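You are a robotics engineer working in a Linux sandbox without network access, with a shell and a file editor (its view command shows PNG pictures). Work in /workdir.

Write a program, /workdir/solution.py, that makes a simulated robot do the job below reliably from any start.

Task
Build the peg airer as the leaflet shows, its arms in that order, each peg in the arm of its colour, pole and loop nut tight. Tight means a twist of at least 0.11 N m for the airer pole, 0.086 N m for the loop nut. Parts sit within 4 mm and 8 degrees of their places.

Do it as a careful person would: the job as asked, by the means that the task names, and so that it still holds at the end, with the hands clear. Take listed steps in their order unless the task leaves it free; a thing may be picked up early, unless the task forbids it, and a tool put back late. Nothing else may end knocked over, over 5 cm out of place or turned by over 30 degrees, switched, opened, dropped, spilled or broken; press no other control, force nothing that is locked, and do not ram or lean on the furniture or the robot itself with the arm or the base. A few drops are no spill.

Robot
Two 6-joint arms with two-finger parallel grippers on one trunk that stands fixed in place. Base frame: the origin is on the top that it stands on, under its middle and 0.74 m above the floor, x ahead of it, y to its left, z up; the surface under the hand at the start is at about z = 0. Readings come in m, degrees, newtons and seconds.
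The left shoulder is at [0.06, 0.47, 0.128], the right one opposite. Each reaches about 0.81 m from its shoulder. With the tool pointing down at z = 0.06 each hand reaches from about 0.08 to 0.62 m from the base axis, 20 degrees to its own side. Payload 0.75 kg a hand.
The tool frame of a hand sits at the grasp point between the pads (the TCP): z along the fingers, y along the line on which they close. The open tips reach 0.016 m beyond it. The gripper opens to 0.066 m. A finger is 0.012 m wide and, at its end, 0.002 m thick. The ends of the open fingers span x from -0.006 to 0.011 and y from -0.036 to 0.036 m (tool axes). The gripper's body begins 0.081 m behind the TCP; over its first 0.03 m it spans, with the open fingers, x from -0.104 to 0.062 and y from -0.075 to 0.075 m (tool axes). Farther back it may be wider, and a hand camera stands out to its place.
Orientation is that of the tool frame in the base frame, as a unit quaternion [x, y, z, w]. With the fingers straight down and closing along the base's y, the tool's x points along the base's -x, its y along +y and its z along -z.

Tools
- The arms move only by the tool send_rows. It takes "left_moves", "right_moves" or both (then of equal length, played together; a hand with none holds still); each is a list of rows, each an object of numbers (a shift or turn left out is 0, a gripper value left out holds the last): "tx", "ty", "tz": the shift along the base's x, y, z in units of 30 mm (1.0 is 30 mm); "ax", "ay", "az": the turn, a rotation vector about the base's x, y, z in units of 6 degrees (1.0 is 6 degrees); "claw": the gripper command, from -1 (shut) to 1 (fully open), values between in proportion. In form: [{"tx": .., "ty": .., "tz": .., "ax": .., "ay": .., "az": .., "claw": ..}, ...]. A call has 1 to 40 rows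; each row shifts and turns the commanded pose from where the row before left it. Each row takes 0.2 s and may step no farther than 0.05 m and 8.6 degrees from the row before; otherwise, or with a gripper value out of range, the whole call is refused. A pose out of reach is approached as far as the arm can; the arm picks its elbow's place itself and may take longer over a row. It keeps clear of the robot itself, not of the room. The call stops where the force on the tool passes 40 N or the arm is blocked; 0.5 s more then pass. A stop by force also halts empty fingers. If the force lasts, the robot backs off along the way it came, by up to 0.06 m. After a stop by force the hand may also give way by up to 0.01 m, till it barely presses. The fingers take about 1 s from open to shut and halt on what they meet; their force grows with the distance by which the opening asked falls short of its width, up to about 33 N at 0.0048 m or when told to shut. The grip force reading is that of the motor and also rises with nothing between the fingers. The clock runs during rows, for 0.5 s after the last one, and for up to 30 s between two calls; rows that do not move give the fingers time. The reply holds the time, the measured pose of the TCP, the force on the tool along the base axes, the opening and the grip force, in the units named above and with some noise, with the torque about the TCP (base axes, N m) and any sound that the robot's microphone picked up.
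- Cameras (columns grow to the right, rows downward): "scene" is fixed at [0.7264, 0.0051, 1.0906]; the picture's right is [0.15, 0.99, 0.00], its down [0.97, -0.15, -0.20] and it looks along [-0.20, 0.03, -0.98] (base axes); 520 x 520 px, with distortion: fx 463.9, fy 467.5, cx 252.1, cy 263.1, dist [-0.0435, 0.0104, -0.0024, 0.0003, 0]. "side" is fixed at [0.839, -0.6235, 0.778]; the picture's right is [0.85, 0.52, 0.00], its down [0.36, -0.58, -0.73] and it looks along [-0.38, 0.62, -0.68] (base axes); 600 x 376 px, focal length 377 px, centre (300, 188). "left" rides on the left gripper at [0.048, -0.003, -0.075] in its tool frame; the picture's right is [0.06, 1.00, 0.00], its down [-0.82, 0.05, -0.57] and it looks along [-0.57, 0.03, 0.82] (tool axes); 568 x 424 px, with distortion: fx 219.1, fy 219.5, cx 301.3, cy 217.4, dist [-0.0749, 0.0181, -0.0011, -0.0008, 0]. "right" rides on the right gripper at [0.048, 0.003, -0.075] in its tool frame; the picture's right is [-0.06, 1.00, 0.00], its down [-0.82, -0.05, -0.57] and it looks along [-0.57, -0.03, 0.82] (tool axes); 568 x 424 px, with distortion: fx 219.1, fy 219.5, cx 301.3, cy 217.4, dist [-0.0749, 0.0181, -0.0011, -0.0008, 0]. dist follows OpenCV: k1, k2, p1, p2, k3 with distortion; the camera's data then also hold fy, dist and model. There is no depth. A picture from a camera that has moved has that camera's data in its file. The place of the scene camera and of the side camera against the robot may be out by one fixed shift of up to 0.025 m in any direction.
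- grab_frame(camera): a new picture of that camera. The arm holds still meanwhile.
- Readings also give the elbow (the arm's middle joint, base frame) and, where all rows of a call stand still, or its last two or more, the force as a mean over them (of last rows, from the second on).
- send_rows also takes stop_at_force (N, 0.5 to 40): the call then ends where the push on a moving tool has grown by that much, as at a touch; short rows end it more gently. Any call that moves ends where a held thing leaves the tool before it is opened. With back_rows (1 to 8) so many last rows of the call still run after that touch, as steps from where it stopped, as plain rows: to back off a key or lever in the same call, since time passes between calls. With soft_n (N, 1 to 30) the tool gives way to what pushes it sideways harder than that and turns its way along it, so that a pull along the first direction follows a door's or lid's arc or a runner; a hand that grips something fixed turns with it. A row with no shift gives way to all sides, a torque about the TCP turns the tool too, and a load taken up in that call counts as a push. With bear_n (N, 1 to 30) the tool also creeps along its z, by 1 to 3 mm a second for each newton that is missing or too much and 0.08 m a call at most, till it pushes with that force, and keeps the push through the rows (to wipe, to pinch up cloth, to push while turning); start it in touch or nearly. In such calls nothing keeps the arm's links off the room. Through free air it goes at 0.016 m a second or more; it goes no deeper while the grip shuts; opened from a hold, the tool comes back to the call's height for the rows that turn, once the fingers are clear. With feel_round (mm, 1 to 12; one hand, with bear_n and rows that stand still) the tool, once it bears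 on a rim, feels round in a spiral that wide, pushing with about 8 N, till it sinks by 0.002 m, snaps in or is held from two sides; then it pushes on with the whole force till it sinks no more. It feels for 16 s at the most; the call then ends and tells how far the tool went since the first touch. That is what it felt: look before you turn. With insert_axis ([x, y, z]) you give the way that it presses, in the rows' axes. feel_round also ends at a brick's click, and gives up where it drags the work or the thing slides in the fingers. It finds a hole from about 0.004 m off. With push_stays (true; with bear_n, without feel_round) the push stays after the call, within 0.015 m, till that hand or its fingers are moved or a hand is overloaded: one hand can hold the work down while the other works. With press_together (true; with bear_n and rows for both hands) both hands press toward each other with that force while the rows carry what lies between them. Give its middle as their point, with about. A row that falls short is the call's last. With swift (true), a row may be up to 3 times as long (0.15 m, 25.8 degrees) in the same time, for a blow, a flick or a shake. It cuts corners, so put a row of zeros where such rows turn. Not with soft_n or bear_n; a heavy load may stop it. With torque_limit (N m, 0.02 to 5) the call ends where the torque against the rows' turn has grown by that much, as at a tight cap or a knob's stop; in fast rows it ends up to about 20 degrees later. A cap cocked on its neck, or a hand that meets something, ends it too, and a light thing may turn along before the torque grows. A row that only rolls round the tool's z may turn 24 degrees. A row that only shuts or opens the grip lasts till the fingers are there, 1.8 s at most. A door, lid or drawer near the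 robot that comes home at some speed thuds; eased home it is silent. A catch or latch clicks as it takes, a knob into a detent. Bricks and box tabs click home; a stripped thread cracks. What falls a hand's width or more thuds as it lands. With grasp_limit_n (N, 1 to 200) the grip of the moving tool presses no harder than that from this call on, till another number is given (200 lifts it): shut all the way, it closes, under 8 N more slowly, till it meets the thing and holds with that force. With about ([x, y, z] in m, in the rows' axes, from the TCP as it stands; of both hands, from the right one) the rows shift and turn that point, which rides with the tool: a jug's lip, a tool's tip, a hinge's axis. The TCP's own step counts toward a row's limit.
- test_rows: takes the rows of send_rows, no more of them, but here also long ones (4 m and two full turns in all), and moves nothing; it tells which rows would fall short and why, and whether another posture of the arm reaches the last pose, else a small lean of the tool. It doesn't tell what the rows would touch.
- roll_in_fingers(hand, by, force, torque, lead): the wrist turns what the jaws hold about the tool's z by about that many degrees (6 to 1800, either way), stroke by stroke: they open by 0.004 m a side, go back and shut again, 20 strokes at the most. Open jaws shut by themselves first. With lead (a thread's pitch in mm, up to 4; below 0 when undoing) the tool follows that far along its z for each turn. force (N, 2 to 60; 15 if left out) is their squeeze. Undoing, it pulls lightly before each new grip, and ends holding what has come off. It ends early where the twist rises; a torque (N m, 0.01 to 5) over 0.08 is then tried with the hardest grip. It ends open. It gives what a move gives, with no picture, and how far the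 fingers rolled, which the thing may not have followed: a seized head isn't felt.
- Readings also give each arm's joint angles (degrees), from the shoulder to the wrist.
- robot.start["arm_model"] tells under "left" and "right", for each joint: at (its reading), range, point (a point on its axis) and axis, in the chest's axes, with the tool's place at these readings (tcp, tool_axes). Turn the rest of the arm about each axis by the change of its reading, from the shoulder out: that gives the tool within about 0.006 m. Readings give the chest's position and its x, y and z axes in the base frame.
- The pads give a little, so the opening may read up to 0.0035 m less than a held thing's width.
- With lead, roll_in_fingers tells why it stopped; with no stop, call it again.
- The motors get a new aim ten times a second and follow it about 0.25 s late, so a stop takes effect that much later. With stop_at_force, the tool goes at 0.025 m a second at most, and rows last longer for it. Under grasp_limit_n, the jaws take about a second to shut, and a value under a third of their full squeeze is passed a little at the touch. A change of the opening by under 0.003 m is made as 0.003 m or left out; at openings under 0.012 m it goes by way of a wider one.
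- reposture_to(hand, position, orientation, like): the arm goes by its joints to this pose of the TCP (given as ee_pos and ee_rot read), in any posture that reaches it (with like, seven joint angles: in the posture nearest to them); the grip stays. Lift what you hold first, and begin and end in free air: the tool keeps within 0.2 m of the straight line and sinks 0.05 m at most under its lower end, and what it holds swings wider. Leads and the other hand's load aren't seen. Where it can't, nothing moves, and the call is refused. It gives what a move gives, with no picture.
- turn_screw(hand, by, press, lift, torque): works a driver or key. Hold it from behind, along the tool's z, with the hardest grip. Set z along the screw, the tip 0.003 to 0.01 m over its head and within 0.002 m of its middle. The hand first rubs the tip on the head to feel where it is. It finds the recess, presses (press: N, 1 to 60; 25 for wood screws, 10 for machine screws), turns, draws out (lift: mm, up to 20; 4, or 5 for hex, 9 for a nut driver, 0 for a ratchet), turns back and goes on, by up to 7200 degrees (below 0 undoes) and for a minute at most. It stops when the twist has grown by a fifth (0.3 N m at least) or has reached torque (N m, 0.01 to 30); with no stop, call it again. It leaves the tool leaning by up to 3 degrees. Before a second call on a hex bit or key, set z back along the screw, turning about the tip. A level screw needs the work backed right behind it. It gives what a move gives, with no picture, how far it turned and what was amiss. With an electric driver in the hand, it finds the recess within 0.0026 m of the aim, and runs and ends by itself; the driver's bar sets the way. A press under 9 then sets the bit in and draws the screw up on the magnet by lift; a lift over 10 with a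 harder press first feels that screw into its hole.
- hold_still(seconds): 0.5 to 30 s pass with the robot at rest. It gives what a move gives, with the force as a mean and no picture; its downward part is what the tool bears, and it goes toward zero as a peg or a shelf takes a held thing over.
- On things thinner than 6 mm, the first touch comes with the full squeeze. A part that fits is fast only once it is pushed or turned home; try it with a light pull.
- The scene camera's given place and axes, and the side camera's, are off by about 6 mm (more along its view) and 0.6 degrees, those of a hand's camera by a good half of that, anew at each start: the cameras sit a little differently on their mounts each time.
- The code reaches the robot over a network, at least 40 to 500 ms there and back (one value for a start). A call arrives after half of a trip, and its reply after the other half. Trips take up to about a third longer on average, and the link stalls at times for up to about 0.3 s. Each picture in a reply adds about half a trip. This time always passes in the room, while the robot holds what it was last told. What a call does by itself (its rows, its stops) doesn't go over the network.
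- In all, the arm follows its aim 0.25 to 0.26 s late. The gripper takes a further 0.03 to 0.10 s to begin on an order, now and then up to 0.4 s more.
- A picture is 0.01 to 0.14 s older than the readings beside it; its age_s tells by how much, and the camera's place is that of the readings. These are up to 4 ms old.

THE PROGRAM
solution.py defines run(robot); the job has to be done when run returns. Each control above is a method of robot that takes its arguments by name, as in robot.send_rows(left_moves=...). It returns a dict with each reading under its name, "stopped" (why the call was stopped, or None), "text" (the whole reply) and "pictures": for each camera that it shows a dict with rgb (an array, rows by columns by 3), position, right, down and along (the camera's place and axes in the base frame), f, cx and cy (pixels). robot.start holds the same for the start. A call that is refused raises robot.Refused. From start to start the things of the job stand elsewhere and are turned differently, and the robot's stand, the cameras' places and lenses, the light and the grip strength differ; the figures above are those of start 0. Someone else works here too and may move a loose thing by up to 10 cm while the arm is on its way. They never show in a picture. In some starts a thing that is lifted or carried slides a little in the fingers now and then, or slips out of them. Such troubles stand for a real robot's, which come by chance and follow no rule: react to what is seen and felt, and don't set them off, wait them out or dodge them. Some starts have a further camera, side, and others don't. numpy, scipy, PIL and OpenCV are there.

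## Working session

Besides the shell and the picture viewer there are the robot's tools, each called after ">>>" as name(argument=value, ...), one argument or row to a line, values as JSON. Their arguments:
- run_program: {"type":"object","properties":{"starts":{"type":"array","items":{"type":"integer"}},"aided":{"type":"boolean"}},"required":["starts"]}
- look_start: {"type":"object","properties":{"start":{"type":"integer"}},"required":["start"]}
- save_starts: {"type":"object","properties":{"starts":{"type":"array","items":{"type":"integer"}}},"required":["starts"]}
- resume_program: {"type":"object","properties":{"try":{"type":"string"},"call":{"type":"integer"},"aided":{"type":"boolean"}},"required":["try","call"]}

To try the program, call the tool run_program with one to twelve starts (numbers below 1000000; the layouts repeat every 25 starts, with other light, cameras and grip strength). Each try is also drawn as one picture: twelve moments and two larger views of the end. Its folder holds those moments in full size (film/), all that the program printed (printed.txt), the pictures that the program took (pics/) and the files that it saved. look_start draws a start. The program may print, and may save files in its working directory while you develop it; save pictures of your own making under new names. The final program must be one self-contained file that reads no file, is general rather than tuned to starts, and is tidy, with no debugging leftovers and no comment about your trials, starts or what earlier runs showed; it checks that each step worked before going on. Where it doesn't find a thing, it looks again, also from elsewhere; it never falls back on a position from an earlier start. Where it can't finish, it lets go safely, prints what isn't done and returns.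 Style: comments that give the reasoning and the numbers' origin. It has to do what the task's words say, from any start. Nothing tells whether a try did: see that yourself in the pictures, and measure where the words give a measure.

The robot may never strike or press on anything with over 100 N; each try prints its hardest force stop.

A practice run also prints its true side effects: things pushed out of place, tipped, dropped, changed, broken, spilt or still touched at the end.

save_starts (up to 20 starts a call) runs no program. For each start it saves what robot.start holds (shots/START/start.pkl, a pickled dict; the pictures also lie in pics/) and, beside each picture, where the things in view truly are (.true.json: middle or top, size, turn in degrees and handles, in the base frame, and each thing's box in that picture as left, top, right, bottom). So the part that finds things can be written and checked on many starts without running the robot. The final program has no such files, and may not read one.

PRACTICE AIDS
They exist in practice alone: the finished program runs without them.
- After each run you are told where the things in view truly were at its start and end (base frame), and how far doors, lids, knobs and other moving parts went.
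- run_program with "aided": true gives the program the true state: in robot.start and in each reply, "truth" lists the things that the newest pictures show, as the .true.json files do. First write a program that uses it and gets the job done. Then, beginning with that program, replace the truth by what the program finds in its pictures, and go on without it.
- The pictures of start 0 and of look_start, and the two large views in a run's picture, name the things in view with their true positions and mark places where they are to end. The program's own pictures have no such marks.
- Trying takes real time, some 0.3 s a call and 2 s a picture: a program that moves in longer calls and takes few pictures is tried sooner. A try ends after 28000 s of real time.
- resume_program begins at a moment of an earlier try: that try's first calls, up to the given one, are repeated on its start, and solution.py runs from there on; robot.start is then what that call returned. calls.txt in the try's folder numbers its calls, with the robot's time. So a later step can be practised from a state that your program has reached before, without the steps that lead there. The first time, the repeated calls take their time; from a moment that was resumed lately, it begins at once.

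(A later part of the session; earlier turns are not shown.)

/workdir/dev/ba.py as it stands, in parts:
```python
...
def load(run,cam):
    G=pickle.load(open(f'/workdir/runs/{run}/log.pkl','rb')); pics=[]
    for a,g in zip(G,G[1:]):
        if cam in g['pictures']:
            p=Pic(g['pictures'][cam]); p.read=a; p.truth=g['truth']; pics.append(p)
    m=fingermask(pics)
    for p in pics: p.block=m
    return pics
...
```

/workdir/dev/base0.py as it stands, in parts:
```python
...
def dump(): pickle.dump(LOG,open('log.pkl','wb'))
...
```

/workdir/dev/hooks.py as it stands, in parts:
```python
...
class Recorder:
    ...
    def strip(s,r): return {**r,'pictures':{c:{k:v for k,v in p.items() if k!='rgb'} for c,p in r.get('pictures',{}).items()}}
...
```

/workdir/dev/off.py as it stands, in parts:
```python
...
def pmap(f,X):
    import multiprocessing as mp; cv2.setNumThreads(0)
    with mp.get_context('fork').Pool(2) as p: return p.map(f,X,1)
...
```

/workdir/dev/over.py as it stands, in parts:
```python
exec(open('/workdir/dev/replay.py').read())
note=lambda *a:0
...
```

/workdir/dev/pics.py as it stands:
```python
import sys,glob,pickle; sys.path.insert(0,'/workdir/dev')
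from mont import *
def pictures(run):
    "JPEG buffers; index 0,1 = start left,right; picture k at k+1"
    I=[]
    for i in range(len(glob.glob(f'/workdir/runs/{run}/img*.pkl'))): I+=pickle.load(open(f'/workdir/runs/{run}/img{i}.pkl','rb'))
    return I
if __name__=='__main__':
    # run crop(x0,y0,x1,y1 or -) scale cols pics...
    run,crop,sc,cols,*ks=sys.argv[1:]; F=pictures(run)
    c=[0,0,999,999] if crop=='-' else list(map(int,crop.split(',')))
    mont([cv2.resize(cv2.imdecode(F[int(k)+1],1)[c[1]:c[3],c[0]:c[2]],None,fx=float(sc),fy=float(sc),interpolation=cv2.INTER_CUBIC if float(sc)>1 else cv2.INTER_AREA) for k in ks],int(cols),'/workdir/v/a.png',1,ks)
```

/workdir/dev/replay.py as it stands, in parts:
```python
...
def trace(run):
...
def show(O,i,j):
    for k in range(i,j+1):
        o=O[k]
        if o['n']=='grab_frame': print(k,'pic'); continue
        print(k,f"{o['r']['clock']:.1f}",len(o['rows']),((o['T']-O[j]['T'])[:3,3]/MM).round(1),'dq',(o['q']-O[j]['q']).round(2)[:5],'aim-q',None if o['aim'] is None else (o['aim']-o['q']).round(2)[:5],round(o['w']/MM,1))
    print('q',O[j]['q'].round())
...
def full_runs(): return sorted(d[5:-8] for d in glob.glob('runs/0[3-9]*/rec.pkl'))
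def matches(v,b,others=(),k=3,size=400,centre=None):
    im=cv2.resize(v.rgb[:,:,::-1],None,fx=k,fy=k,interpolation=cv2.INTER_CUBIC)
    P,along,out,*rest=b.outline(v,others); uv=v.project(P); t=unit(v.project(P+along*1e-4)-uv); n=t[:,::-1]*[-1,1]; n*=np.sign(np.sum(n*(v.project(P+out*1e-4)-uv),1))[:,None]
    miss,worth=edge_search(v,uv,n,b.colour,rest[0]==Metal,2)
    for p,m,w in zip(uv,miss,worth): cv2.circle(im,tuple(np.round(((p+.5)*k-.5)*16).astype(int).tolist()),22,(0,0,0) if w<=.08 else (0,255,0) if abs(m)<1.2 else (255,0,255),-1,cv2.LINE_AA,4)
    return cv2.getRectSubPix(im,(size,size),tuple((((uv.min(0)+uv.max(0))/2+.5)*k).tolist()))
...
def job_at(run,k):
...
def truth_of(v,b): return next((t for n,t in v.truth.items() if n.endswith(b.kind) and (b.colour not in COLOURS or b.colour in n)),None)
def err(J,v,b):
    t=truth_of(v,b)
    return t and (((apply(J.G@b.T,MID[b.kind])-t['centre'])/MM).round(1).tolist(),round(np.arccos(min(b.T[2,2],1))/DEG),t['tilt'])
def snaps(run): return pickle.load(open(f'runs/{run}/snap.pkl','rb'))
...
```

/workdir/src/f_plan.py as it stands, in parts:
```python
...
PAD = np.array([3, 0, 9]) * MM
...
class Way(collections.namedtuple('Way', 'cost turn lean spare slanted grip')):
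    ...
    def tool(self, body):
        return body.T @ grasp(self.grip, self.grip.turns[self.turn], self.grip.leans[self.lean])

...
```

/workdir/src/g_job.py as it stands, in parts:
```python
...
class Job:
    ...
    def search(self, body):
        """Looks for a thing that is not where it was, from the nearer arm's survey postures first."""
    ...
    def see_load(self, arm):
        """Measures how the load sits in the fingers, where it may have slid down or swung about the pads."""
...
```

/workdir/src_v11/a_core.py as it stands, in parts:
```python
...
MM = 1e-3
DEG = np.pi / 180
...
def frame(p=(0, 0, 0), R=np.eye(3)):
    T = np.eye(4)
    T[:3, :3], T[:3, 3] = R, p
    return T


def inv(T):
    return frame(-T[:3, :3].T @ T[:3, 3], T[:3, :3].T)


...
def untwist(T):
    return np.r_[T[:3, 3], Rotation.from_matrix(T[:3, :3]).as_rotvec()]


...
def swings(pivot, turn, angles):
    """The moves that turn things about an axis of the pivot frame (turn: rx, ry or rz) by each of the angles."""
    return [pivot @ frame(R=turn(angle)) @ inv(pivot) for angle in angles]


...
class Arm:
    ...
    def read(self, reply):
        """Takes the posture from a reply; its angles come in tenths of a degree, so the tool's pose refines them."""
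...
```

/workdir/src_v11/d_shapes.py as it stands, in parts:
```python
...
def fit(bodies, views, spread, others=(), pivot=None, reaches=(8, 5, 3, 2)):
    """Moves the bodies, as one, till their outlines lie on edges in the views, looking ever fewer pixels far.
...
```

View /workdir/v/a.png

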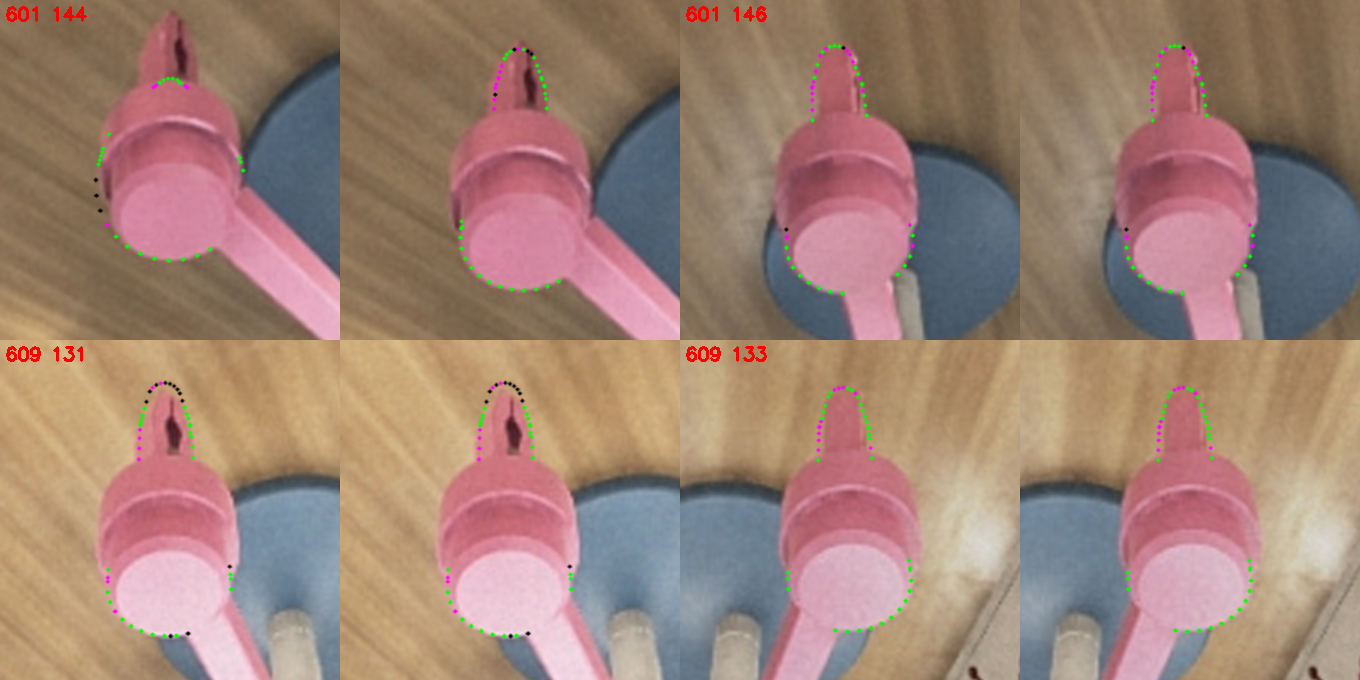

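```bash
cd /workdir; cat > /tmp/t44.py <<'E'
exec(open('/workdir/dev/replay.py').read())
note=note_fit=lambda *a:0
I=[]
for run,ks in (('050_start610',(51,52,54,61)),('050_start601',(85,))):
    for k in ks:
        J,v=job_at(run,k); a=v.arm; b=a.load; b.T=a.tool(v.q)@a.gripped; print(k,err(J,v,b))
        im=matches(v,b,J.scene.things,k=1.5,size=340); cv2.putText(im,f'{run[9:]} {k}',(5,20),0,.6,(0,0,255),2)
        J.see_load(a); print(err(J,v,b))
        I.append(np.vstack([im,matches(v,b,J.scene.things,k=1.5,size=340)]))
cv2.imwrite('v/a.png',np.hstack(I))
E
python3 /tmp/t44.py; cat src/d_shapes.py | sed -n 110,252p
```

```text
51 ([0.4, -1.9, 0.9], 0, 1)
([0.4, -1.9, 0.4], 1, 1)
52 ([0.2, -1.0, 0.7], 1, 1)
([0.3, -1.2, 0.3], 0, 1)
54 ([0.6, -1.7, -11.0], 2, 9)
([0.2, -1.1, -8.3], 0, 9)
61 ([0.9, 1.8, 1.4], 2, 1)
([0.6, 1.1, -9.5], 9, 1)
85 ([0.1, -0.6, 0.8], 2, 2)
([-0.5, -0.5, -2.8], 2, 2)
def rim(x, y):
    """The four low walls of a tray with these half sizes."""
    return [Block((-a, b - 4, 0), (a, b, 7), rz(turn))
            for a, b, turn in ((x, y, 0), (y, x, 90), (x, y, 180), (y, x, 270))]


# Each kind of thing, measured in close pictures: the solids whose outline is looked for, and those that only take up
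# room. A part's origin is under its axis, a bar's under its tongue. Two kinds are room to be kept free: the canopy is
# what the finished airer sweeps as it turns, and a berth is what the fingers need round a standing peg.
SHAPES = {
    'foot': ([Round(68, 0, 10.7)], [Round(68, 10.7, 21, top=16), Round(4, 21, 32)]),
    'pole': ([Round(11, 0, 90.5), Metal(6, 90, 139), Metal(3.8, 139, 151.5)], []),
    'hub': ([Round(36, 0, 24)] + [Pocket((15.35, -5, -1), (29.3, 5, 25), rz(72 * k)) for k in range(5)],
            [Round(11.3, 24, 37)]),
    'arm': ([Block((-6.5, -5.75, 18), (115, 5.75, 32)), Block((-6.5, -4.5, 0), (6.5, 4.5, 18)),
             Round(14.6, 18, 32, bore=10.2, x=127.5)], []),
    'disc': ([Round(26.3, 0, 12)], []),
    'nut': ([Round(13, 0, 14), Loop(14.6, 3.6, 31)], []),
    'peg': ([Round(13, 64.3, 74), Round(13, 74, 76, top=11), Round(9, 50.5, 64.3), Clip(6.5, 14, 50.5, top=7),
             Clip(4.5, 0, 14, top=6.5)], []),
    'parts tray': ([Block((-135, -120, 0), (135, 120, 4)), Block((-120, -110, 68), (-85, 110, 74))] + rim(135, 120),
                   [Block((-120, y, 0), (-85, y + 6, 70)) for y in (-110, 104)]),
    'arm tray': ([Block((-135, -120, 0), (135, 120, 4))] + rim(135, 120),
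                 [Block((-122, y, 0), (100, y + 8, 24)) for y in (-44, 36)]),
    'canopy': ([Round(165, 134, 160), Round(157, 83, 134, bore=143), Round(68, 0, 20), Round(20, 20, 210)], []),
    'berth': ([Round(25, 0, 88)], []),
    'leaflet': ([Block((-210, 0, -8), (210, 303, 0))], []),
}


class Body:
    """A thing on the table, at the pose T."""

    def __init__(self, kind, colour, T=None):
        self.kind, self.colour, self.T = kind, colour, T
        self.strayed = False    # it has to be looked for before T is trusted
        self.glimpses = []      # a view from a grasp that was called off, which adds depth to the next one
        self.drawn, unseen = SHAPES[kind]
        self.solids = [solid for solid in self.drawn + unseen if not isinstance(solid, Pocket)]
        self.points = np.concatenate([solid.edges(X + Z)[0][::2] for solid in self.solids])

    def __str__(self):
        return f'{self.colour} {self.kind}'

    def distance(self, P):
        P = apply(inv(self.T), P)
        return np.min([solid.distance(P) for solid in self.solids], 0)

    def outline(self, view, others=()):
        """The points of the outline that the view can show: place, tangent, way out of the body, and sort of solid."""
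        eye, R = view.T[:3, 3], self.T[:3, :3]
        edges = [solid.edges(apply(inv(self.T), eye)) for solid in self.drawn]
        sort = np.repeat([type(solid) for solid in self.drawn], [len(edge[0]) for edge in edges])
        P, along, a, b = [column @ R.T for column in joined(edges)]
        P += self.T[:3, 3]
        sight = unit(eye - P)
        out = unit(np.cross(along, sight))
        out *= np.sign(np.sum(out * (a + b), 1))[:, None]
        keep = (np.sum(a * sight, 1) * np.sum(b * sight, 1) < 0) & view.shows(view.project(P))
        # Metal mirrors what is round it, so its edges only count from close by, or where it lies flat.
        keep &= (sort != Metal) | (norm(eye - P) < 0.09) | (R[2, 2] < 0.5)
        P, along, out, sight, sort = [column[keep] for column in (P, along, out, sight, sort)]
        # Walk along the ray just beside each point: it must not run into the body itself, nor into another body in
        # front, nor into one of the same colour behind.
        mouth = sort == Pocket
        beside = (P + 0.3 * MM * np.where(mouth[:, None], R[:, 2], out))[:, None]
        ray, long_ray = [sight[:, None] * steps[:, None] * MM
                         for steps in (np.r_[0:4, 4:40:3, 40:160:6], np.r_[4:40:3, 40:250:6])]
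        keep = (self.distance(beside + ray).min(1) > 0) & (mouth | (self.distance(beside - ray).min(1) > 0))
        near = [other for other in others if other is not self and norm(other.T[:3, 3] - self.T[:3, 3]) < 0.25]
        for other in near:
            keep &= other.distance(beside + long_ray).min(1) > 0
        alike = np.array([other.colour == self.colour for other in near])
        if alike.any():
            shaded = np.array([np.sum(np.cumsum(other.distance(beside - 1.4 * ray) < 0, 1) > 0, 1) for other in near])
            keep &= mouth | (shaded.max(0) == 0) | ~alike[shaded.argmax(0)]
        return P[keep], along[keep], out[keep], sort[keep]


def edge_search(view, uv, normal, colour, metal, reach):
    """How many pixels out along each normal the body's true edge lies, and how sure that is, from 0 to 1.

    An edge is a peak in the change of colour, near where it is expected, at which the body's colour fades outward.
    """
    steps = np.arange(-reach - 2, reach + 2.1, 0.5)
    line = uv[:, None] + normal[:, None] * steps[:, None]
    profile = np.mean([view.colours(line + k * normal[:, None, ::-1] * [-1, 1]) for k in (-1, 0, 1)], 0)
    change = norm(profile[:, 2:] - profile[:, :-2])[:, 2:-2]
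    # White in the hand's shadow may be darker than its background, and then shows by being grey.
    like = np.array([likeness(look, profile, graded=True) for look in (colour, 'grey')[:1 + (colour == 'white')]])
    before, here, after, steps = change[:, :-2], change[:, 1:-1], change[:, 2:], steps[4:-4]
    fading = np.where(metal[:, None], 0.5, np.clip(like[..., :-8] - like[..., 8:], 0, 1).max(0))
    worth = (here >= before) * (here > after) * here / (here + 10) * fading
    pick = np.arange(len(uv)), (worth * np.exp(-0.5 * (steps / reach) ** 2)).argmax(1)
    # A parabola through the peak gives the fraction of a pixel.
    bulge = np.maximum(2 * here - before - after, 1e-6)
    # A face that is burnt out spreads over its edge by about a pixel, the more so the brighter its background.
    bloom = 1.4 * burnt(profile[:, :-8][pick]) * (profile[:, 8:][pick].mean(1) / 255) ** 2
    return steps[pick[1]] + 0.25 * np.clip((after - before) / bulge, -1, 1)[pick] - bloom, worth[pick]


def fit(bodies, views, spread, others=(), pivot=None, reaches=(8, 5, 3, 2)):
    """Moves the bodies, as one, till their outlines lie on edges in the views, looking ever fewer pixels far.

    The spread says how far they may be off along (mm) and about (degrees) the pivot's axes. Returns the support, which
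    is the share of outline points that found an edge, and their number; five more are counted as not found, so that a
    scrap of outline proves little.
    """
    starts = [body.T for body in bodies]
    pivot = frame(starts[0][:3, 3]) if pivot is None else pivot
    spread = np.array(spread) * np.repeat([MM, DEG], 3)
    x, wider = np.zeros(6), collections.Counter()
    for reach in reaches:
        rows, misses, worths = [np.zeros((0, 6))], [[]], [[]]
        for body, view in itertools.product(bodies, views):
            P, along, out, sort = body.outline(view, others)
            if len(P) < 5:
                continue
            uv = view.project(P)
            slope = (view.project(P[:, None] + np.eye(3) * 1e-4) - uv[:, None]) / 1e-4
            normal = unit(np.einsum('ni,nij->nj', along, slope))[:, ::-1] * [-1, 1]
            pull = np.einsum('nij,nj->ni', slope, normal)
            side = np.sign(np.sum(pull * out, 1))[:, None]
            # What a clip's edges all miss by is its turn, not its place.
            clip, before = sort == Clip, wider[body, view]
            uv += normal * side * clip[:, None] * before
            miss, worth = edge_search(view, uv, normal * side, body.colour, sort == Metal, reach)
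            most = 2 * MM * norm(pull).mean()
            wider[body, view] = np.clip(before + (clip * worth) @ miss / (clip @ worth + 0.2), -most, most)
            miss -= clip * (wider[body, view] - before)
            rows.append(side * np.c_[pull @ pivot[:3, :3], np.cross(P - pivot[:3, 3], pull) @ pivot[:3, :3]] * spread)
            misses.append(miss)
            worths.append(worth)
        J, miss, worth = np.concatenate(rows), np.concatenate(misses), np.concatenate(worths)
        # Least squares in units of the spread, reweighted so that stray edges count for little.
        step = np.zeros(6)
        for _ in range(5):
            weight = worth / (1 + ((miss - J @ step) / (reach / 4)) ** 2)
            step = np.linalg.solve(J.T @ (J * weight[:, None]) + 2 * np.eye(6), J.T @ (weight * miss) - 2 * x)
        x += step
        for body, start in zip(bodies, starts):
            body.T = pivot @ twist(x * spread) @ inv(pivot) @ start
    return np.sum((abs(miss - J @ step) < 1.2) & (worth > 0.08)) / (len(miss) + 5), len(miss) + 5
```

View /workdir/v/a.png

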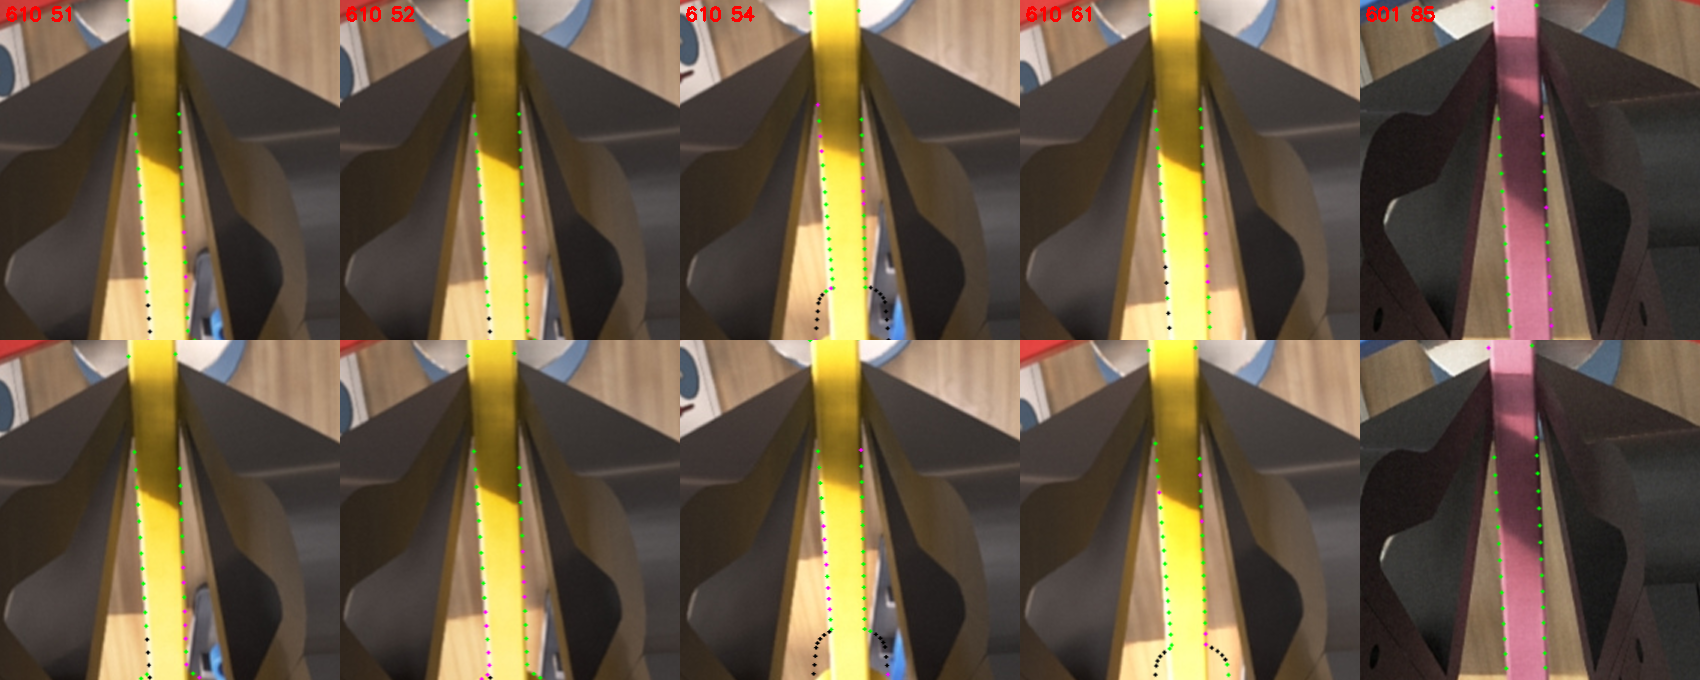

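```bash
cd /workdir; cat > /tmp/t45.py <<'E'
exec(open('/workdir/dev/replay.py').read())
note=note_fit=lambda *a:0
def one(run):
    S=snaps(run); out=[]; n=0
    for k,s in enumerate(S,1):
        if s['by'][0]!='see_load' or s['load'].endswith('peg'): n=0; continue
        n+=1
        J,v=job_at(run,k); a=v.arm; b=a.load; tool=a.tool(v.q); pads=tool@frame(PAD); T0=tool@a.gripped; t=truth_of(v,b)
        if not t: continue
        b.T=T0; e=err(J,v,b)
        R=[]
        for sw in range(-36,37,12):
            b.T=swings(pads,ry,[sw])[0]@T0
            sup,cnt=fit([b],[v],(2,.7,2,1,4,1),J.scene.things,pads,(14,8,5,3,2)); x=untwist(inv(pads)@b.T@inv(T0)@pads)
            R.append((sw,x[4]/DEG,sup,cnt,x[0]/MM,x[2]/MM,np.arccos(min(b.T[2,2],1))/DEG,*err(J,v,b)[0]))
        out.append(dict(run=run,k=k,n=n,kind=b.kind,colour=b.colour,e=e,tilt=t['tilt'],R=np.array(R),by=s['by'][1]))
    return out
O=sum(pmap(one,[r for r in full_runs() if r[:3] in ('048','050')]),[]); pickle.dump(O,open('/tmp/sw2.pkl','wb')); print(len(O))
E
time python3 /tmp/t45.py; cat /tmp/t41.py
```

```text
625
import pickle,numpy as np
np.set_printoptions(precision=2,suppress=True,linewidth=200)
O=pickle.load(open('/tmp/sw.pkl','rb'))
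def choose(R,j,alts,gate,ms,mc):
    f=R[j]; sc=lambda r:(r[2]-.2)*r[3]
    if f[2]>gate: return f
    C=[R[j+a] for a in alts if 0<=j+a<13 and R[j+a][2]>f[2]+ms and sc(R[j+a])>sc(f)+mc*f[3]]
    return max(C,key=sc) if C else f
for n in (1,2,3):
    L=[o for o in O if o['n']==n and abs(o['true'])<6 and not(o['run']=='050_start600' and 95<o['k']<140)]
    print('view',n,len(L))
    for alts in ((-1,1),(-3,-2,-1,1,2,3,4,5,6)):
      for gate,ms,mc in ((.8,-1,.13),(.8,-1,.2),(.8,.15,.13),(.8,.2,.13),(.55,.1,.13),(.5,.1,.13),(.45,.1,.1),(.45,.2,.2)):
        print('  ',len(alts),gate,ms,mc,'false',sum(abs(choose(o['R'],6,alts,gate,ms,mc)[1])>5 for o in L),'caught',[round(np.mean([abs(choose(o['R'],j,alts,gate,ms,mc)[1])<5 for o in L]),2).item() for j in (3,4,5,7,8,9)])
    print([(o['run'][9:],o['k'],o['colour'],round(o['lean']),o['R'][6,2].round(2).item()) for o in L if o['R'][6,2]<.56])
real	2m6.478s
user	4m1.300s
sys	0m1.918s
```

```bash
cd /workdir; cat > /tmp/t46.py <<'E'
import pickle,numpy as np
np.set_printoptions(precision=2,suppress=True,linewidth=200)
O=pickle.load(open('/tmp/sw2.pkl','rb'))
def choose(R,j,alts,rule,gate=.8):
    f=R[j]
    if f[2]>gate: return f
    return max([(rule(f,f,0),0)]+[(rule(R[j+a],f,1),a) for a in alts if 0<=j+a<len(R)])[1]+j
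def ch(R,j,alts,rule,gate=.8):
    r=choose(R,j,alts,rule,gate); return R[r] if np.ndim(r)==0 else r
rules={'now':lambda r,f,m:(r[2]-.2)*r[3]-.13*f[3]*m,
 'sup.1':lambda r,f,m:r[2]-.1*m,
 'sup.13':lambda r,f,m:r[2]-.13*m,
 'sup.05':lambda r,f,m:r[2]-.05*m,
 'c.4':lambda r,f,m:(r[2]-.4)*r[3]-.1*f[3]*m,
 'c.5':lambda r,f,m:(r[2]-.5)*r[3]-.1*f[3]*m,
 'sqrt':lambda r,f,m:(r[2]-.2)*r[3]**.5-.13*f[3]**.5*m,
 'min.13':lambda r,f,m:(r[2]-.2)*min(r[3],f[3])-.13*f[3]*m,
 'min.1':lambda r,f,m:(r[2]-.2)*min(r[3],f[3])-.1*f[3]*m,
 }
for kind in ('arm','pole','hub','disc','nut'):
  L=[o for o in O if o['kind']==kind and abs(o['e'][1]-o['e'][2])<4 and abs(o['e'][0][2])<4]
  print(kind,len(L),'plain fit drift >5:',[(o['run'][9:],o['k'],o['n'],round(o['R'][3,1])) for o in L if abs(o['R'][3,1])>5],'sd',np.std([o['R'][3,1] for o in L]).round(1))
  for name,rule in rules.items():
    if kind!='arm' and name not in ('now','min.13','sup.13'): continue
    alts=(-1,1)
    print('  ',name,'false',sum(abs(ch(o['R'],3,alts,rule)[1])>5 for o in L),'caught',[round(np.mean([abs(ch(o['R'],j,alts,rule)[1])<5 for o in L]),2).item() for j in (1,2,4,5)])
O=pickle.load(open('/tmp/sw.pkl','rb'))
for n in (1,2,3):
    L=[o for o in O if o['n']==n and abs(o['true'])<6 and not(o['run']=='050_start600' and 95<o['k']<140)]
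    print('peg view',n,len(L),'drift',sum(abs(o['R'][6,1])>5 for o in L))
    for alts in ((-1,1),(-3,-2,-1,1,2,3,4,5,6)):
      for name in ('now','min.13','sup.13'):
        rule=rules[name]
        print('  ',len(alts),name,'false',sum(abs(ch(o['R'],6,alts,rule)[1])>5 for o in L),'caught',[round(np.mean([abs(ch(o['R'],j,alts,rule)[1])<5 for o in L]),2).item() for j in (3,4,5,7,8,9)])
E
python3 /tmp/t46.py
```

```text
arm 341 plain fit drift >5: [] sd 0.8
   now false 1 caught [0.18, 0.97, 0.84, 0.01]
   sup.1 false 0 caught [0.17, 0.67, 0.98, 0.01]
   sup.13 false 0 caught [0.16, 0.55, 0.96, 0.0]
   sup.05 false 4 caught [0.17, 0.83, 0.99, 0.01]
   c.4 false 1 caught [0.18, 0.94, 0.95, 0.01]
   c.5 false 1 caught [0.17, 0.91, 0.96, 0.01]
   sqrt false 1 caught [0.17, 0.85, 0.94, 0.0]
   min.13 false 0 caught [0.16, 0.55, 0.84, 0.0]
   min.1 false 0 caught [0.17, 0.67, 0.92, 0.01]
pole 69 plain fit drift >5: [] sd 0.6
   now false 0 caught [1.0, 1.0, 1.0, 0.99]
   sup.13 false 0 caught [1.0, 1.0, 1.0, 0.99]
   min.13 false 0 caught [1.0, 1.0, 1.0, 0.99]
hub 65 plain fit drift >5: [] sd 0.9
   now false 0 caught [1.0, 1.0, 1.0, 1.0]
   sup.13 false 0 caught [1.0, 1.0, 1.0, 1.0]
   min.13 false 0 caught [1.0, 1.0, 1.0, 1.0]
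disc 66 plain fit drift >5: [] sd 0.9
   now false 0 caught [0.0, 0.88, 0.89, 0.15]
   sup.13 false 0 caught [0.0, 0.86, 0.83, 0.15]
   min.13 false 0 caught [0.0, 0.85, 0.83, 0.15]
nut 67 plain fit drift >5: [] sd 0.8
   now false 1 caught [0.09, 0.64, 0.19, 0.0]
   sup.13 false 1 caught [0.1, 0.39, 0.28, 0.0]
   min.13 false 1 caught [0.09, 0.39, 0.18, 0.0]
peg view 1 141 drift 0
   2 now false 0 caught [0.0, 0.02, 0.55, 0.79, 0.11, 0.0]
   2 min.13 false 0 caught [0.0, 0.02, 0.49, 0.69, 0.11, 0.0]
   2 sup.13 false 0 caught [0.0, 0.03, 0.61, 0.72, 0.11, 0.0]
   9 now false 0 caught [0.84, 0.78, 0.53, 0.76, 0.9, 0.94]
   9 min.13 false 0 caught [0.78, 0.68, 0.48, 0.68, 0.87, 0.92]
   9 sup.13 false 0 caught [0.86, 0.82, 0.59, 0.7, 0.86, 0.93]
peg view 2 133 drift 1
   2 now false 3 caught [0.0, 0.03, 0.7, 0.79, 0.09, 0.0]
   2 min.13 false 3 caught [0.0, 0.02, 0.5, 0.75, 0.09, 0.0]
   2 sup.13 false 4 caught [0.0, 0.03, 0.53, 0.82, 0.09, 0.0]
   9 now false 4 caught [0.81, 0.74, 0.68, 0.74, 0.89, 0.92]
   9 min.13 false 3 caught [0.6, 0.51, 0.5, 0.7, 0.86, 0.88]
   9 sup.13 false 6 caught [0.59, 0.52, 0.5, 0.66, 0.81, 0.89]
peg view 3 132 drift 0
   2 now false 3 caught [0.0, 0.02, 0.78, 0.92, 0.05, 0.0]
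   2 min.13 false 0 caught [0.0, 0.01, 0.6, 0.91, 0.05, 0.0]
   2 sup.13 false 0 caught [0.0, 0.01, 0.58, 0.95, 0.05, 0.0]
   9 now false 4 caught [0.77, 0.8, 0.72, 0.92, 0.95, 0.96]
   9 min.13 false 0 caught [0.6, 0.62, 0.57, 0.89, 0.94, 0.95]
   9 sup.13 false 3 caught [0.62, 0.64, 0.54, 0.88, 0.95, 0.96]
```

```bash
cd /workdir; python3 - <<'E'
import glob,re,collections
S=collections.defaultdict(list)
for f in sorted(glob.glob('runs/0[45]*/log.txt')):
    L=open(f).read().split('\n')
    for i,l in enumerate(L):
        m=re.search(r'direct (\w+) peg (\S+) (-?\d+) ',l)
        if m:
            res=None
            for j in range(i+1,min(i+8,len(L))):
                if 'direct' in L[j]: break
                if 'TROUBLE' in L[j]: res='T:'+f[14:17].strip('/l'); break
                g=re.search(r'grip \w+ peg (\S+)',L[j])
                if g: res=float(g[1]); break
            if res: S[int(m[3])].append(res)
import numpy as np
for k in sorted(S):
    w=[x for x in S[k] if not isinstance(x,str)]
    print(k,len(S[k]),np.round([min(w),np.mean(w)],1),[x for x in S[k] if isinstance(x,str)])
E
grep -n "direct.*peg\|grip.*peg" runs/050_start603/log.txt; sed -n 1,110p src/f_plan.py
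```

```text
-72 1 [24.5 24.5] []
-56 1 [24.6 24.6] []
-40 1 [24.3 24.3] []
0 20 [24.2 24.4] []
8 2 [24.4 24.4] []
16 88 [24.1 24.5] []
24 15 [24.2 24.6] ['T:600']
40 36 [24.1 24.4] []
48 123 [24.1 24.4] ['T:603', 'T:603']
56 5 [24.4 24.6] []
64 6 [24.3 24.4] []
72 8 [24.4 24.6] []
80 1 [24.4 24.4] []
9:150 c61 p25 grip yellow peg 24.6
22:206 c93 p29 grip pink peg 24.3
296:1132 c715 p92 direct red peg 7.76 56 (0.008, False) 0 False
298:1144 c718 p93 direct red peg 7.86 56 (0.008, False) 0 False
301:1159 c727 p94 grip red peg 24.6
316:1191 c751 p98 direct yellow peg 5.32 16 (0.008, False) 1 False
319:1208 c757 p99 grip yellow peg 24.3
336:1237 c779 p103 direct green peg 3.09 16 (0.008, False) 0 False
339:1253 c785 p104 grip green peg 24.3
359:1287 c810 p108 direct blue peg 3.58 40 (0.008, False) 0 False
362:1306 c820 p109 grip blue peg 24.3
377:1337 c842 p113 direct pink peg 5.71 48 (0.008, False) 1 False
382:1359 c853 p114 direct pink peg 6.0 48 (0.008, False) 1 False
388:1382 c867 p115 direct pink peg 6.16 48 (0.008, False) 1 False
391:1398 c875 p116 grip pink peg 24.3
416:1470 c920 p122 grip red peg 24.3
417:1471 c921 p122 grip green peg 24.3
455:1546 c963 p128 grip pink peg 24.3
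456:1547 c964 p128 grip yellow peg 24.6
494:1619 c1002 p134 grip blue peg 24.3
495:1620 c1003 p134 grip yellow peg 24.6
564:1741 c1043 p142 grip pink peg 24.3
572:1777 c1063 p143 grip blue peg 24.6
619:1846 c1085 p147 grip green peg 24.3


# ---------------------------------------------------------------- planning

def skin(low, high):
    """Points at most 18 mm apart on the faces of a box that is given in mm."""
    P = np.array(list(itertools.product(*[np.linspace(a, b, (b - a) // 18 + 2) for a, b in zip(low, high)])))
    return P[((P == low) | (P == high)).any(1)] * MM


# The hand, for keeping clear of things: its two slides, the camera and the motor, after the robot's description.
HOUSING = np.concatenate([skin((-35, 24, -110), (30, 75, -62)), skin((-35, -75, -110), (30, -24, -62)),
                          skin((30, -25, -112), (62, 25, -72)), skin((-112, -28, -140), (30, 28, -81))])
FINGER = np.r_[np.linspace([(8, 0, 16), (8, 2.5, 16), (-1, 0, 16), (-1, 2.5, 16)],
                           [(20, 0, -37), (20, 22, -37), (-28, 0, -54), (-28, 22, -54)], 10).reshape(-1, 3) * MM,
               KNUCKLE]
# The middle of the pads in the tool's frame: the ends of the fingers lie 3 mm off its axis and 16 mm beyond the TCP.
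PAD = np.array([3, 0, 9]) * MM

# The ways to hold each part: where the pads go on it, its width there, the hand's turns and leans to choose from (see
# pointing), how far to rise to get clear, a cost for using it to set the part in (infinite: only for moving it about),
# and by how much the pads stay short of that point.
Grip = collections.namedtuple('Grip', 'pose width turns leans rise drawback short', defaults=[0, 0])
ALL_ROUND = range(0, 360, 12)
CROSSWISE = [*range(-144, -47, 8), *range(48, 145, 8)]
FALLEN_BAR = {(x, roll): Grip(frame(np.array([x, 0, 25]) * MM, rx(roll)), width * MM, (0, 180), range(-48, 49, 8), 0.05,
                              np.inf, 2 * MM) for x in (28, 48, 100) for roll, width in ((90, 14), (-90, 14), (180, 12))}
GRIPS = {
    # The foot is wider than the jaws, so it is dragged by its stud.
    'foot': [Grip(frame(Z * 30.7 * MM), 8 * MM, (*range(66, 115, 12), *range(246, 295, 12)), range(-32, 33, 8), 0.05)],
    'pole': [Grip(frame(Z * 79 * MM), 22 * MM, ALL_ROUND, range(-120, 121, 10), 0.095)],
    'hub': [Grip(frame(Z * 33 * MM), 22 * MM, ALL_ROUND, range(-40, 41, 5), 0.05)],
    # A bar is held near its tongue, which a slip then moves least; one that has fallen over, from its side or back.
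    'arm': [Grip(frame(np.array([13, 0, 25]) * MM), 12 * MM, (0, 180), range(-42, 43, 4), 0.04),
            Grip(frame(np.array([44, 0, 25]) * MM), 12 * MM, (0, 180), range(-42, 43, 4), 0.04, 4),
            *FALLEN_BAR.values()],
    'disc': [Grip(frame(Z * 10 * MM), 52 * MM, ALL_ROUND, range(-40, 41, 5), 0.05)],
    # The fingers pass on either side of the nut's loop, or come from the side when it lies flat.
    'nut': [Grip(frame(Z * 11 * MM), 26 * MM, (0, 180), range(-120, 121, 5), 0.07),
            Grip(frame(Z * 11 * MM), 26 * MM, (-30, -15, 15, 30, 150, 165, 195, 210), range(-40, 41, 5), 0.07, 3),
            Grip(frame(Z * 7 * MM), 26 * MM, (90, 270), CROSSWISE, 0.07)],
    # A peg goes by its head; one that lies awkwardly, by its clip or with the fingertips.
    'peg': [Grip(frame(Z * 70 * MM), 26 * MM, ALL_ROUND, range(-144, 145, 8), 0.08),
            Grip(frame(Z * 75 * MM), 26 * MM, ALL_ROUND, range(-48, 49, 8), 0.08, 1),
            Grip(frame(Z * 38 * MM), 12.5 * MM, ALL_ROUND, CROSSWISE, 0.05, np.inf),
            Grip(frame(Z * 70 * MM), 26 * MM, ALL_ROUND, CROSSWISE, 0.04, np.inf, 5 * MM)],
}
# A fallen bar is righted between the hands. One lifts it near the tongue, leaning away from the ring, and the other
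# takes it from underneath near the ring, which leaves its top free. Each grip comes with a cost by turn and lean.
LIFTS = [(FALLEN_BAR[x, roll], np.where(np.outer([1, -1], FALLEN_BAR[x, roll].leans) >= least, x / 20, np.inf))
         for x, roll, least in ((28, 90, 0), (28, -90, 0), (28, 180, 24), (48, 90, 8), (48, -90, 8), (48, 180, 32))]
RELAYS = [(FALLEN_BAR[100, 180], 0)]
# The poses in which a part can be let go on the table, to take it another way.
STOPS = {'pole': [frame(), frame(Z * 11 * MM, ry(90))], 'hub': [frame()], 'disc': [frame()],
         'nut': [frame(), frame(Z * 14 * MM, rx(100))], 'peg': [frame(Z * 7 * MM, ry(85)), frame()],
         'arm': [frame(Z * MM, ry(7.5)), frame(Z * 32 * MM, rx(180)),
                 *[frame(Z * 6 * MM, ry(-4) @ rx(roll)) for roll in (90, -90)]]}
HEAD, HEAD_WIDTH = 76 * MM * Z, 26 * MM     # the top of a peg
# The turn after which a part fits again; round parts are tried every 12 degrees.
PERIOD = {'foot': 360, 'pole': 12, 'hub': 72, 'arm': 360, 'disc': 12, 'nut': 12, 'peg': 12}
# The hand's lean at which its camera sees both the part and the place it goes to, and the leeway on that.
LIKED_LEAN = {'pole': (0, 10), 'hub': (5, 25), 'arm': (-18, 20), 'disc': (5, 25), 'nut': (0, 20), 'peg': (25, 45)}


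def grasp(grip, turn, lean):
    """The tool's frame in the frame of the part."""
    return grip.pose @ frame(R=pointing(turn, lean)) @ frame(-PAD - grip.short * Z)


class Way(collections.namedtuple('Way', 'cost turn lean spare slanted grip')):
    """A way to take a part: indices into the grip's turns and leans, the gap beside each finger, and whether the hand
    comes along its fingers rather than from above.
    """

    def tool(self, body):
        return body.T @ grasp(self.grip, self.grip.turns[self.turn], self.grip.leans[self.lean])

    def retreat(self, body):
        return self.grip.rise * (-self.tool(body)[:3, 2] if self.slanted else Z)


def cheapest(ways, then):
    """The least cost, with its way, of taking a part and then doing what costs then[turn, lean]."""
    return min([(way.cost + then[way.turn, way.lean], way) for way in ways], default=(np.inf, None))


def approach(arm, T, retreat, lenient=False):
    """Postures along a straight retreat from the tool frame T, or None where the arm cannot follow it."""
    path = []
    for share in (0, 0.2, 0.55, 1):
        q = arm.joints(shifted(T, retreat * share), 0.604 if lenient else 0.598)
        if q is None or (path and max(abs(q - path[-1])) > 30):
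            return None
        # Leave room for corrections: off the joints' ends, a folded elbow and a straight wrist.
        if q[2] > 141 or not 15 - 5 * lenient < q[4] < 118 + 3 * lenient or max(abs(q[[3, 5]])) > 160 + 8 * lenient:
            return None
        path.append(q)
    return path


def spheres(arm, path, width):
    """The centres of spheres that cover the arm in each posture of the path, and their radii."""
    hand = np.concatenate(fingers(FINGER, min(width, OPEN)) + [HOUSING])
    P = []
    for q in path:
        T, (_, (shoulder, _, elbow, wrist, _, _), axes) = arm.tool(q), arm.chain(q)
        crook, wide = shoulder + rz(q[0]) @ ry(q[1]) @ (UPPER_ARM * Z), 18 * MM * axes[2]
        bends = [shoulder, crook + wide, elbow + wide, elbow - wide, crook - wide, shoulder,
                 elbow, wrist, apply(T, -0.14 * Z)]
        links = np.delete(np.linspace(bends[:-1], bends[1:], 8), [2, 5], 1).reshape(-1, 3)
```

```bash
cd /workdir; cat > /tmp/t47.py <<'E'
exec(open('/workdir/dev/replay.py').read())
O=trace('050_start603'); show(O,845,851); show(O,857,863); show(O,871,876)
print(O[850]['r']['text'][:600]); print(O[862]['r']['text'][:600])
E
python3 /tmp/t47.py; python3 dev/pics.py 050_start603 - 1 3 114 115 117; grep -n "def pinch" -A28 src/a_core.py
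```

```text
845 1347.5 1 [ 3.7 -1.6 86.1] dq [ 0.   -7.4  -8.43  6.69  8.91] aim-q [-0.01 -1.72  0.51 -0.71 -0.59] 42.0
846 1350.0 9 [0.5 1.4 4.9] dq [ 0.42 -0.23 -0.6   0.4   1.21] aim-q [-0.29  0.18  0.41 -0.91 -1.01] 42.0
847 1351.1 2 [1.1 1.7 3.6] dq [ 0.42 -0.08 -0.6   0.41  1.01] aim-q [-0.29  0.25  0.42 -0.92 -0.81] 42.0
848 1352.2 2 [0.6 1.5 1.7] dq [ 0.32 -0.   -0.33  0.26  0.6 ] aim-q [-0.45  0.07  0.32 -0.9  -0.61] 42.0
849 1353.3 2 [0.  0.4 1.1] dq [ 0.13 -0.01 -0.2   0.17  0.41] aim-q [-0.49  0.    0.29 -0.91 -0.6 ] 42.0
850 1354.3 1 [-0.8 -0.2  0.6] dq [ 0.02 -0.01 -0.11  0.17  0.39] aim-q [-0.38 -0.    0.2  -0.91 -0.58] 35.7
851 1355.4 1 [0. 0. 0.] dq [0. 0. 0. 0. 0.] aim-q [-0.37 -0.01  0.09 -0.74 -0.19] 47.7
q [ -6.  12. 116. -61.  57. 116.]
857 1368.1 1 [-0.9  0.2 81.2] dq [-0.24 -5.53 -7.9   0.59 10.12] aim-q [-0.2  -0.18 -0.28 -0.46 -0.36] 41.7
858 1370.6 9 [ 2.6 -0.8  3.1] dq [-0.31 -0.12 -0.98  0.71  0.14] aim-q [ 0.02  0.04  0.48 -0.63 -0.46] 41.7
859 1371.7 2 [ 2.5 -0.7  2. ] dq [-0.3   0.   -0.92  0.69  0.08] aim-q [ 0.01  0.11  0.42 -0.62 -0.4 ] 41.7
860 1372.7 2 [ 0.6 -0.9 -0. ] dq [-0.27 -0.02 -0.27  0.41 -0.17] aim-q [ 0.08 -0.26  0.43 -0.31 -0.28] 41.7
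861 1373.8 2 [ 0.2  0.4 -0.7] dq [-0.03 -0.02  0.    0.27 -0.18] aim-q [-0.   -0.41  0.42 -0.11 -0.26] 42.6
862 1375.2 1 [ 0.   0.  -0.1] dq [ 0.    0.01  0.01 -0.01 -0.01] aim-q [-0.04 -0.43  0.41  0.17 -0.42] 24.3
863 1376.1 0 [0. 0. 0.] dq [0. 0. 0. 0. 0.] aim-q [-0.07 -1.05 -0.   -0.57 -0.2 ] 24.3
q [ -7.  27.  92. -46.  86. 128.]
871 1392.4 1 [-0.7 -1.4 78.7] dq [ 0.09 -8.54 -7.49 17.3   7.6 ] aim-q [-0.14 -1.79  0.05 -0.3  -0.24] 42.0
872 1394.9 9 [ 1.7 -0.8  1.1] dq [ 0.02  0.27 -0.7   0.9   0.43] aim-q [ 0.09 -0.16  0.53 -1.14 -0.3 ] 42.0
873 1396.0 2 [ 2.1 -0.7 -0.8] dq [ 0.01  0.52 -0.55  0.28  0.18] aim-q [ 0.1  -0.18  0.38 -0.52 -0.05] 42.0
874 1397.0 2 [ 0.3 -0.2 -2.6] dq [ 0.03  0.53 -0.22  0.21  0.19] aim-q [ 0.13 -0.41  0.34 -0.53 -0.05] 42.0
875 1398.1 1 [ 0.7 -0.4 -2.7] dq [-0.01  0.52 -0.01 -0.69 -0.08] aim-q [ 0.17 -0.41  0.13  0.37  0.22] 24.3
876 1399.2 2 [0. 0. 0.] dq [0. 0. 0. 0. 0.] aim-q [ 0.16 -2.05  0.12 -0.32  0.14] 24.3
q [-11.   3. 128. -74.  36. 108.]
clock: 1354.3
left_ee_pos: [0.4329, 0.2829, 0.0941]
left_ee_rot: [0.613, 0.673, -0.27, 0.313]
left_ft_force: [0.1, -1.1, 0.8]
left_mean force: [2.36, 0.25, 3.46]
left_moment: [0.14, -0.1, 0.08]
left_gripper_width: 0.0357
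left_grasp_force: 33.1
left_joint angles: [6.1, 11.9, 0.0, 115.9, 60.3, 57.6, -115.7]
left_elbow: [0.179, 0.457, 0.4091]
right_ee_pos: [0.3191, -0.4682, 0.2476]
right_ee_rot: [-0.004, 0.997, 0.001, 0.083]
right_ft_force: [7.6, 0.3, 2.4]
right_mean force: [7.55, 1.04, 1.9]
right_moment: [0.03, -0.27, -0.05]
right_gripper_width: 0.066
right_grasp_force: 0.1
right_joint angles: [
clock: 1375.2
left_ee_pos: [0.435, 0.2781, 0.0946]
left_ee_rot: [0.789, 0.447, -0.355, 0.224]
left_ft_force: [-4.5, 0.3, -0.1]
left_mean force: [7.48, -1.37, 5.39]
left_moment: [0.17, -0.23, 0.13]
left_gripper_width: 0.0243
left_grasp_force: 33.4
left_joint angles: [7.4, 26.7, 0.0, 92.2, 45.5, 85.7, -127.6]
left_elbow: [0.2468, 0.446, 0.3691]
right_ee_pos: [0.3191, -0.4678, 0.2475]
right_ee_rot: [-0.004, 0.997, 0.003, 0.083]
right_ft_force: [-0.3, 1.4, -0.7]
right_mean force: [7.41, 0.86, 1.53]
right_moment: [-0.09, -0.25, -0.05]
right_gripper_width: 0.066
right_grasp_force: 0.1
right_joint an
441:    def pinch(self, body, width):
442-        """Shuts the fingers on a body of that width; the pads give by up to 3.5 mm, and a slanted body reads wider."""
443-        if not -4.5 * MM < self.jaws(0) - width < 3.5 * MM:
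444-            raise Trouble(f'the fingers missed the {body}')
445-        note('  grip', body, self.width / MM)
```

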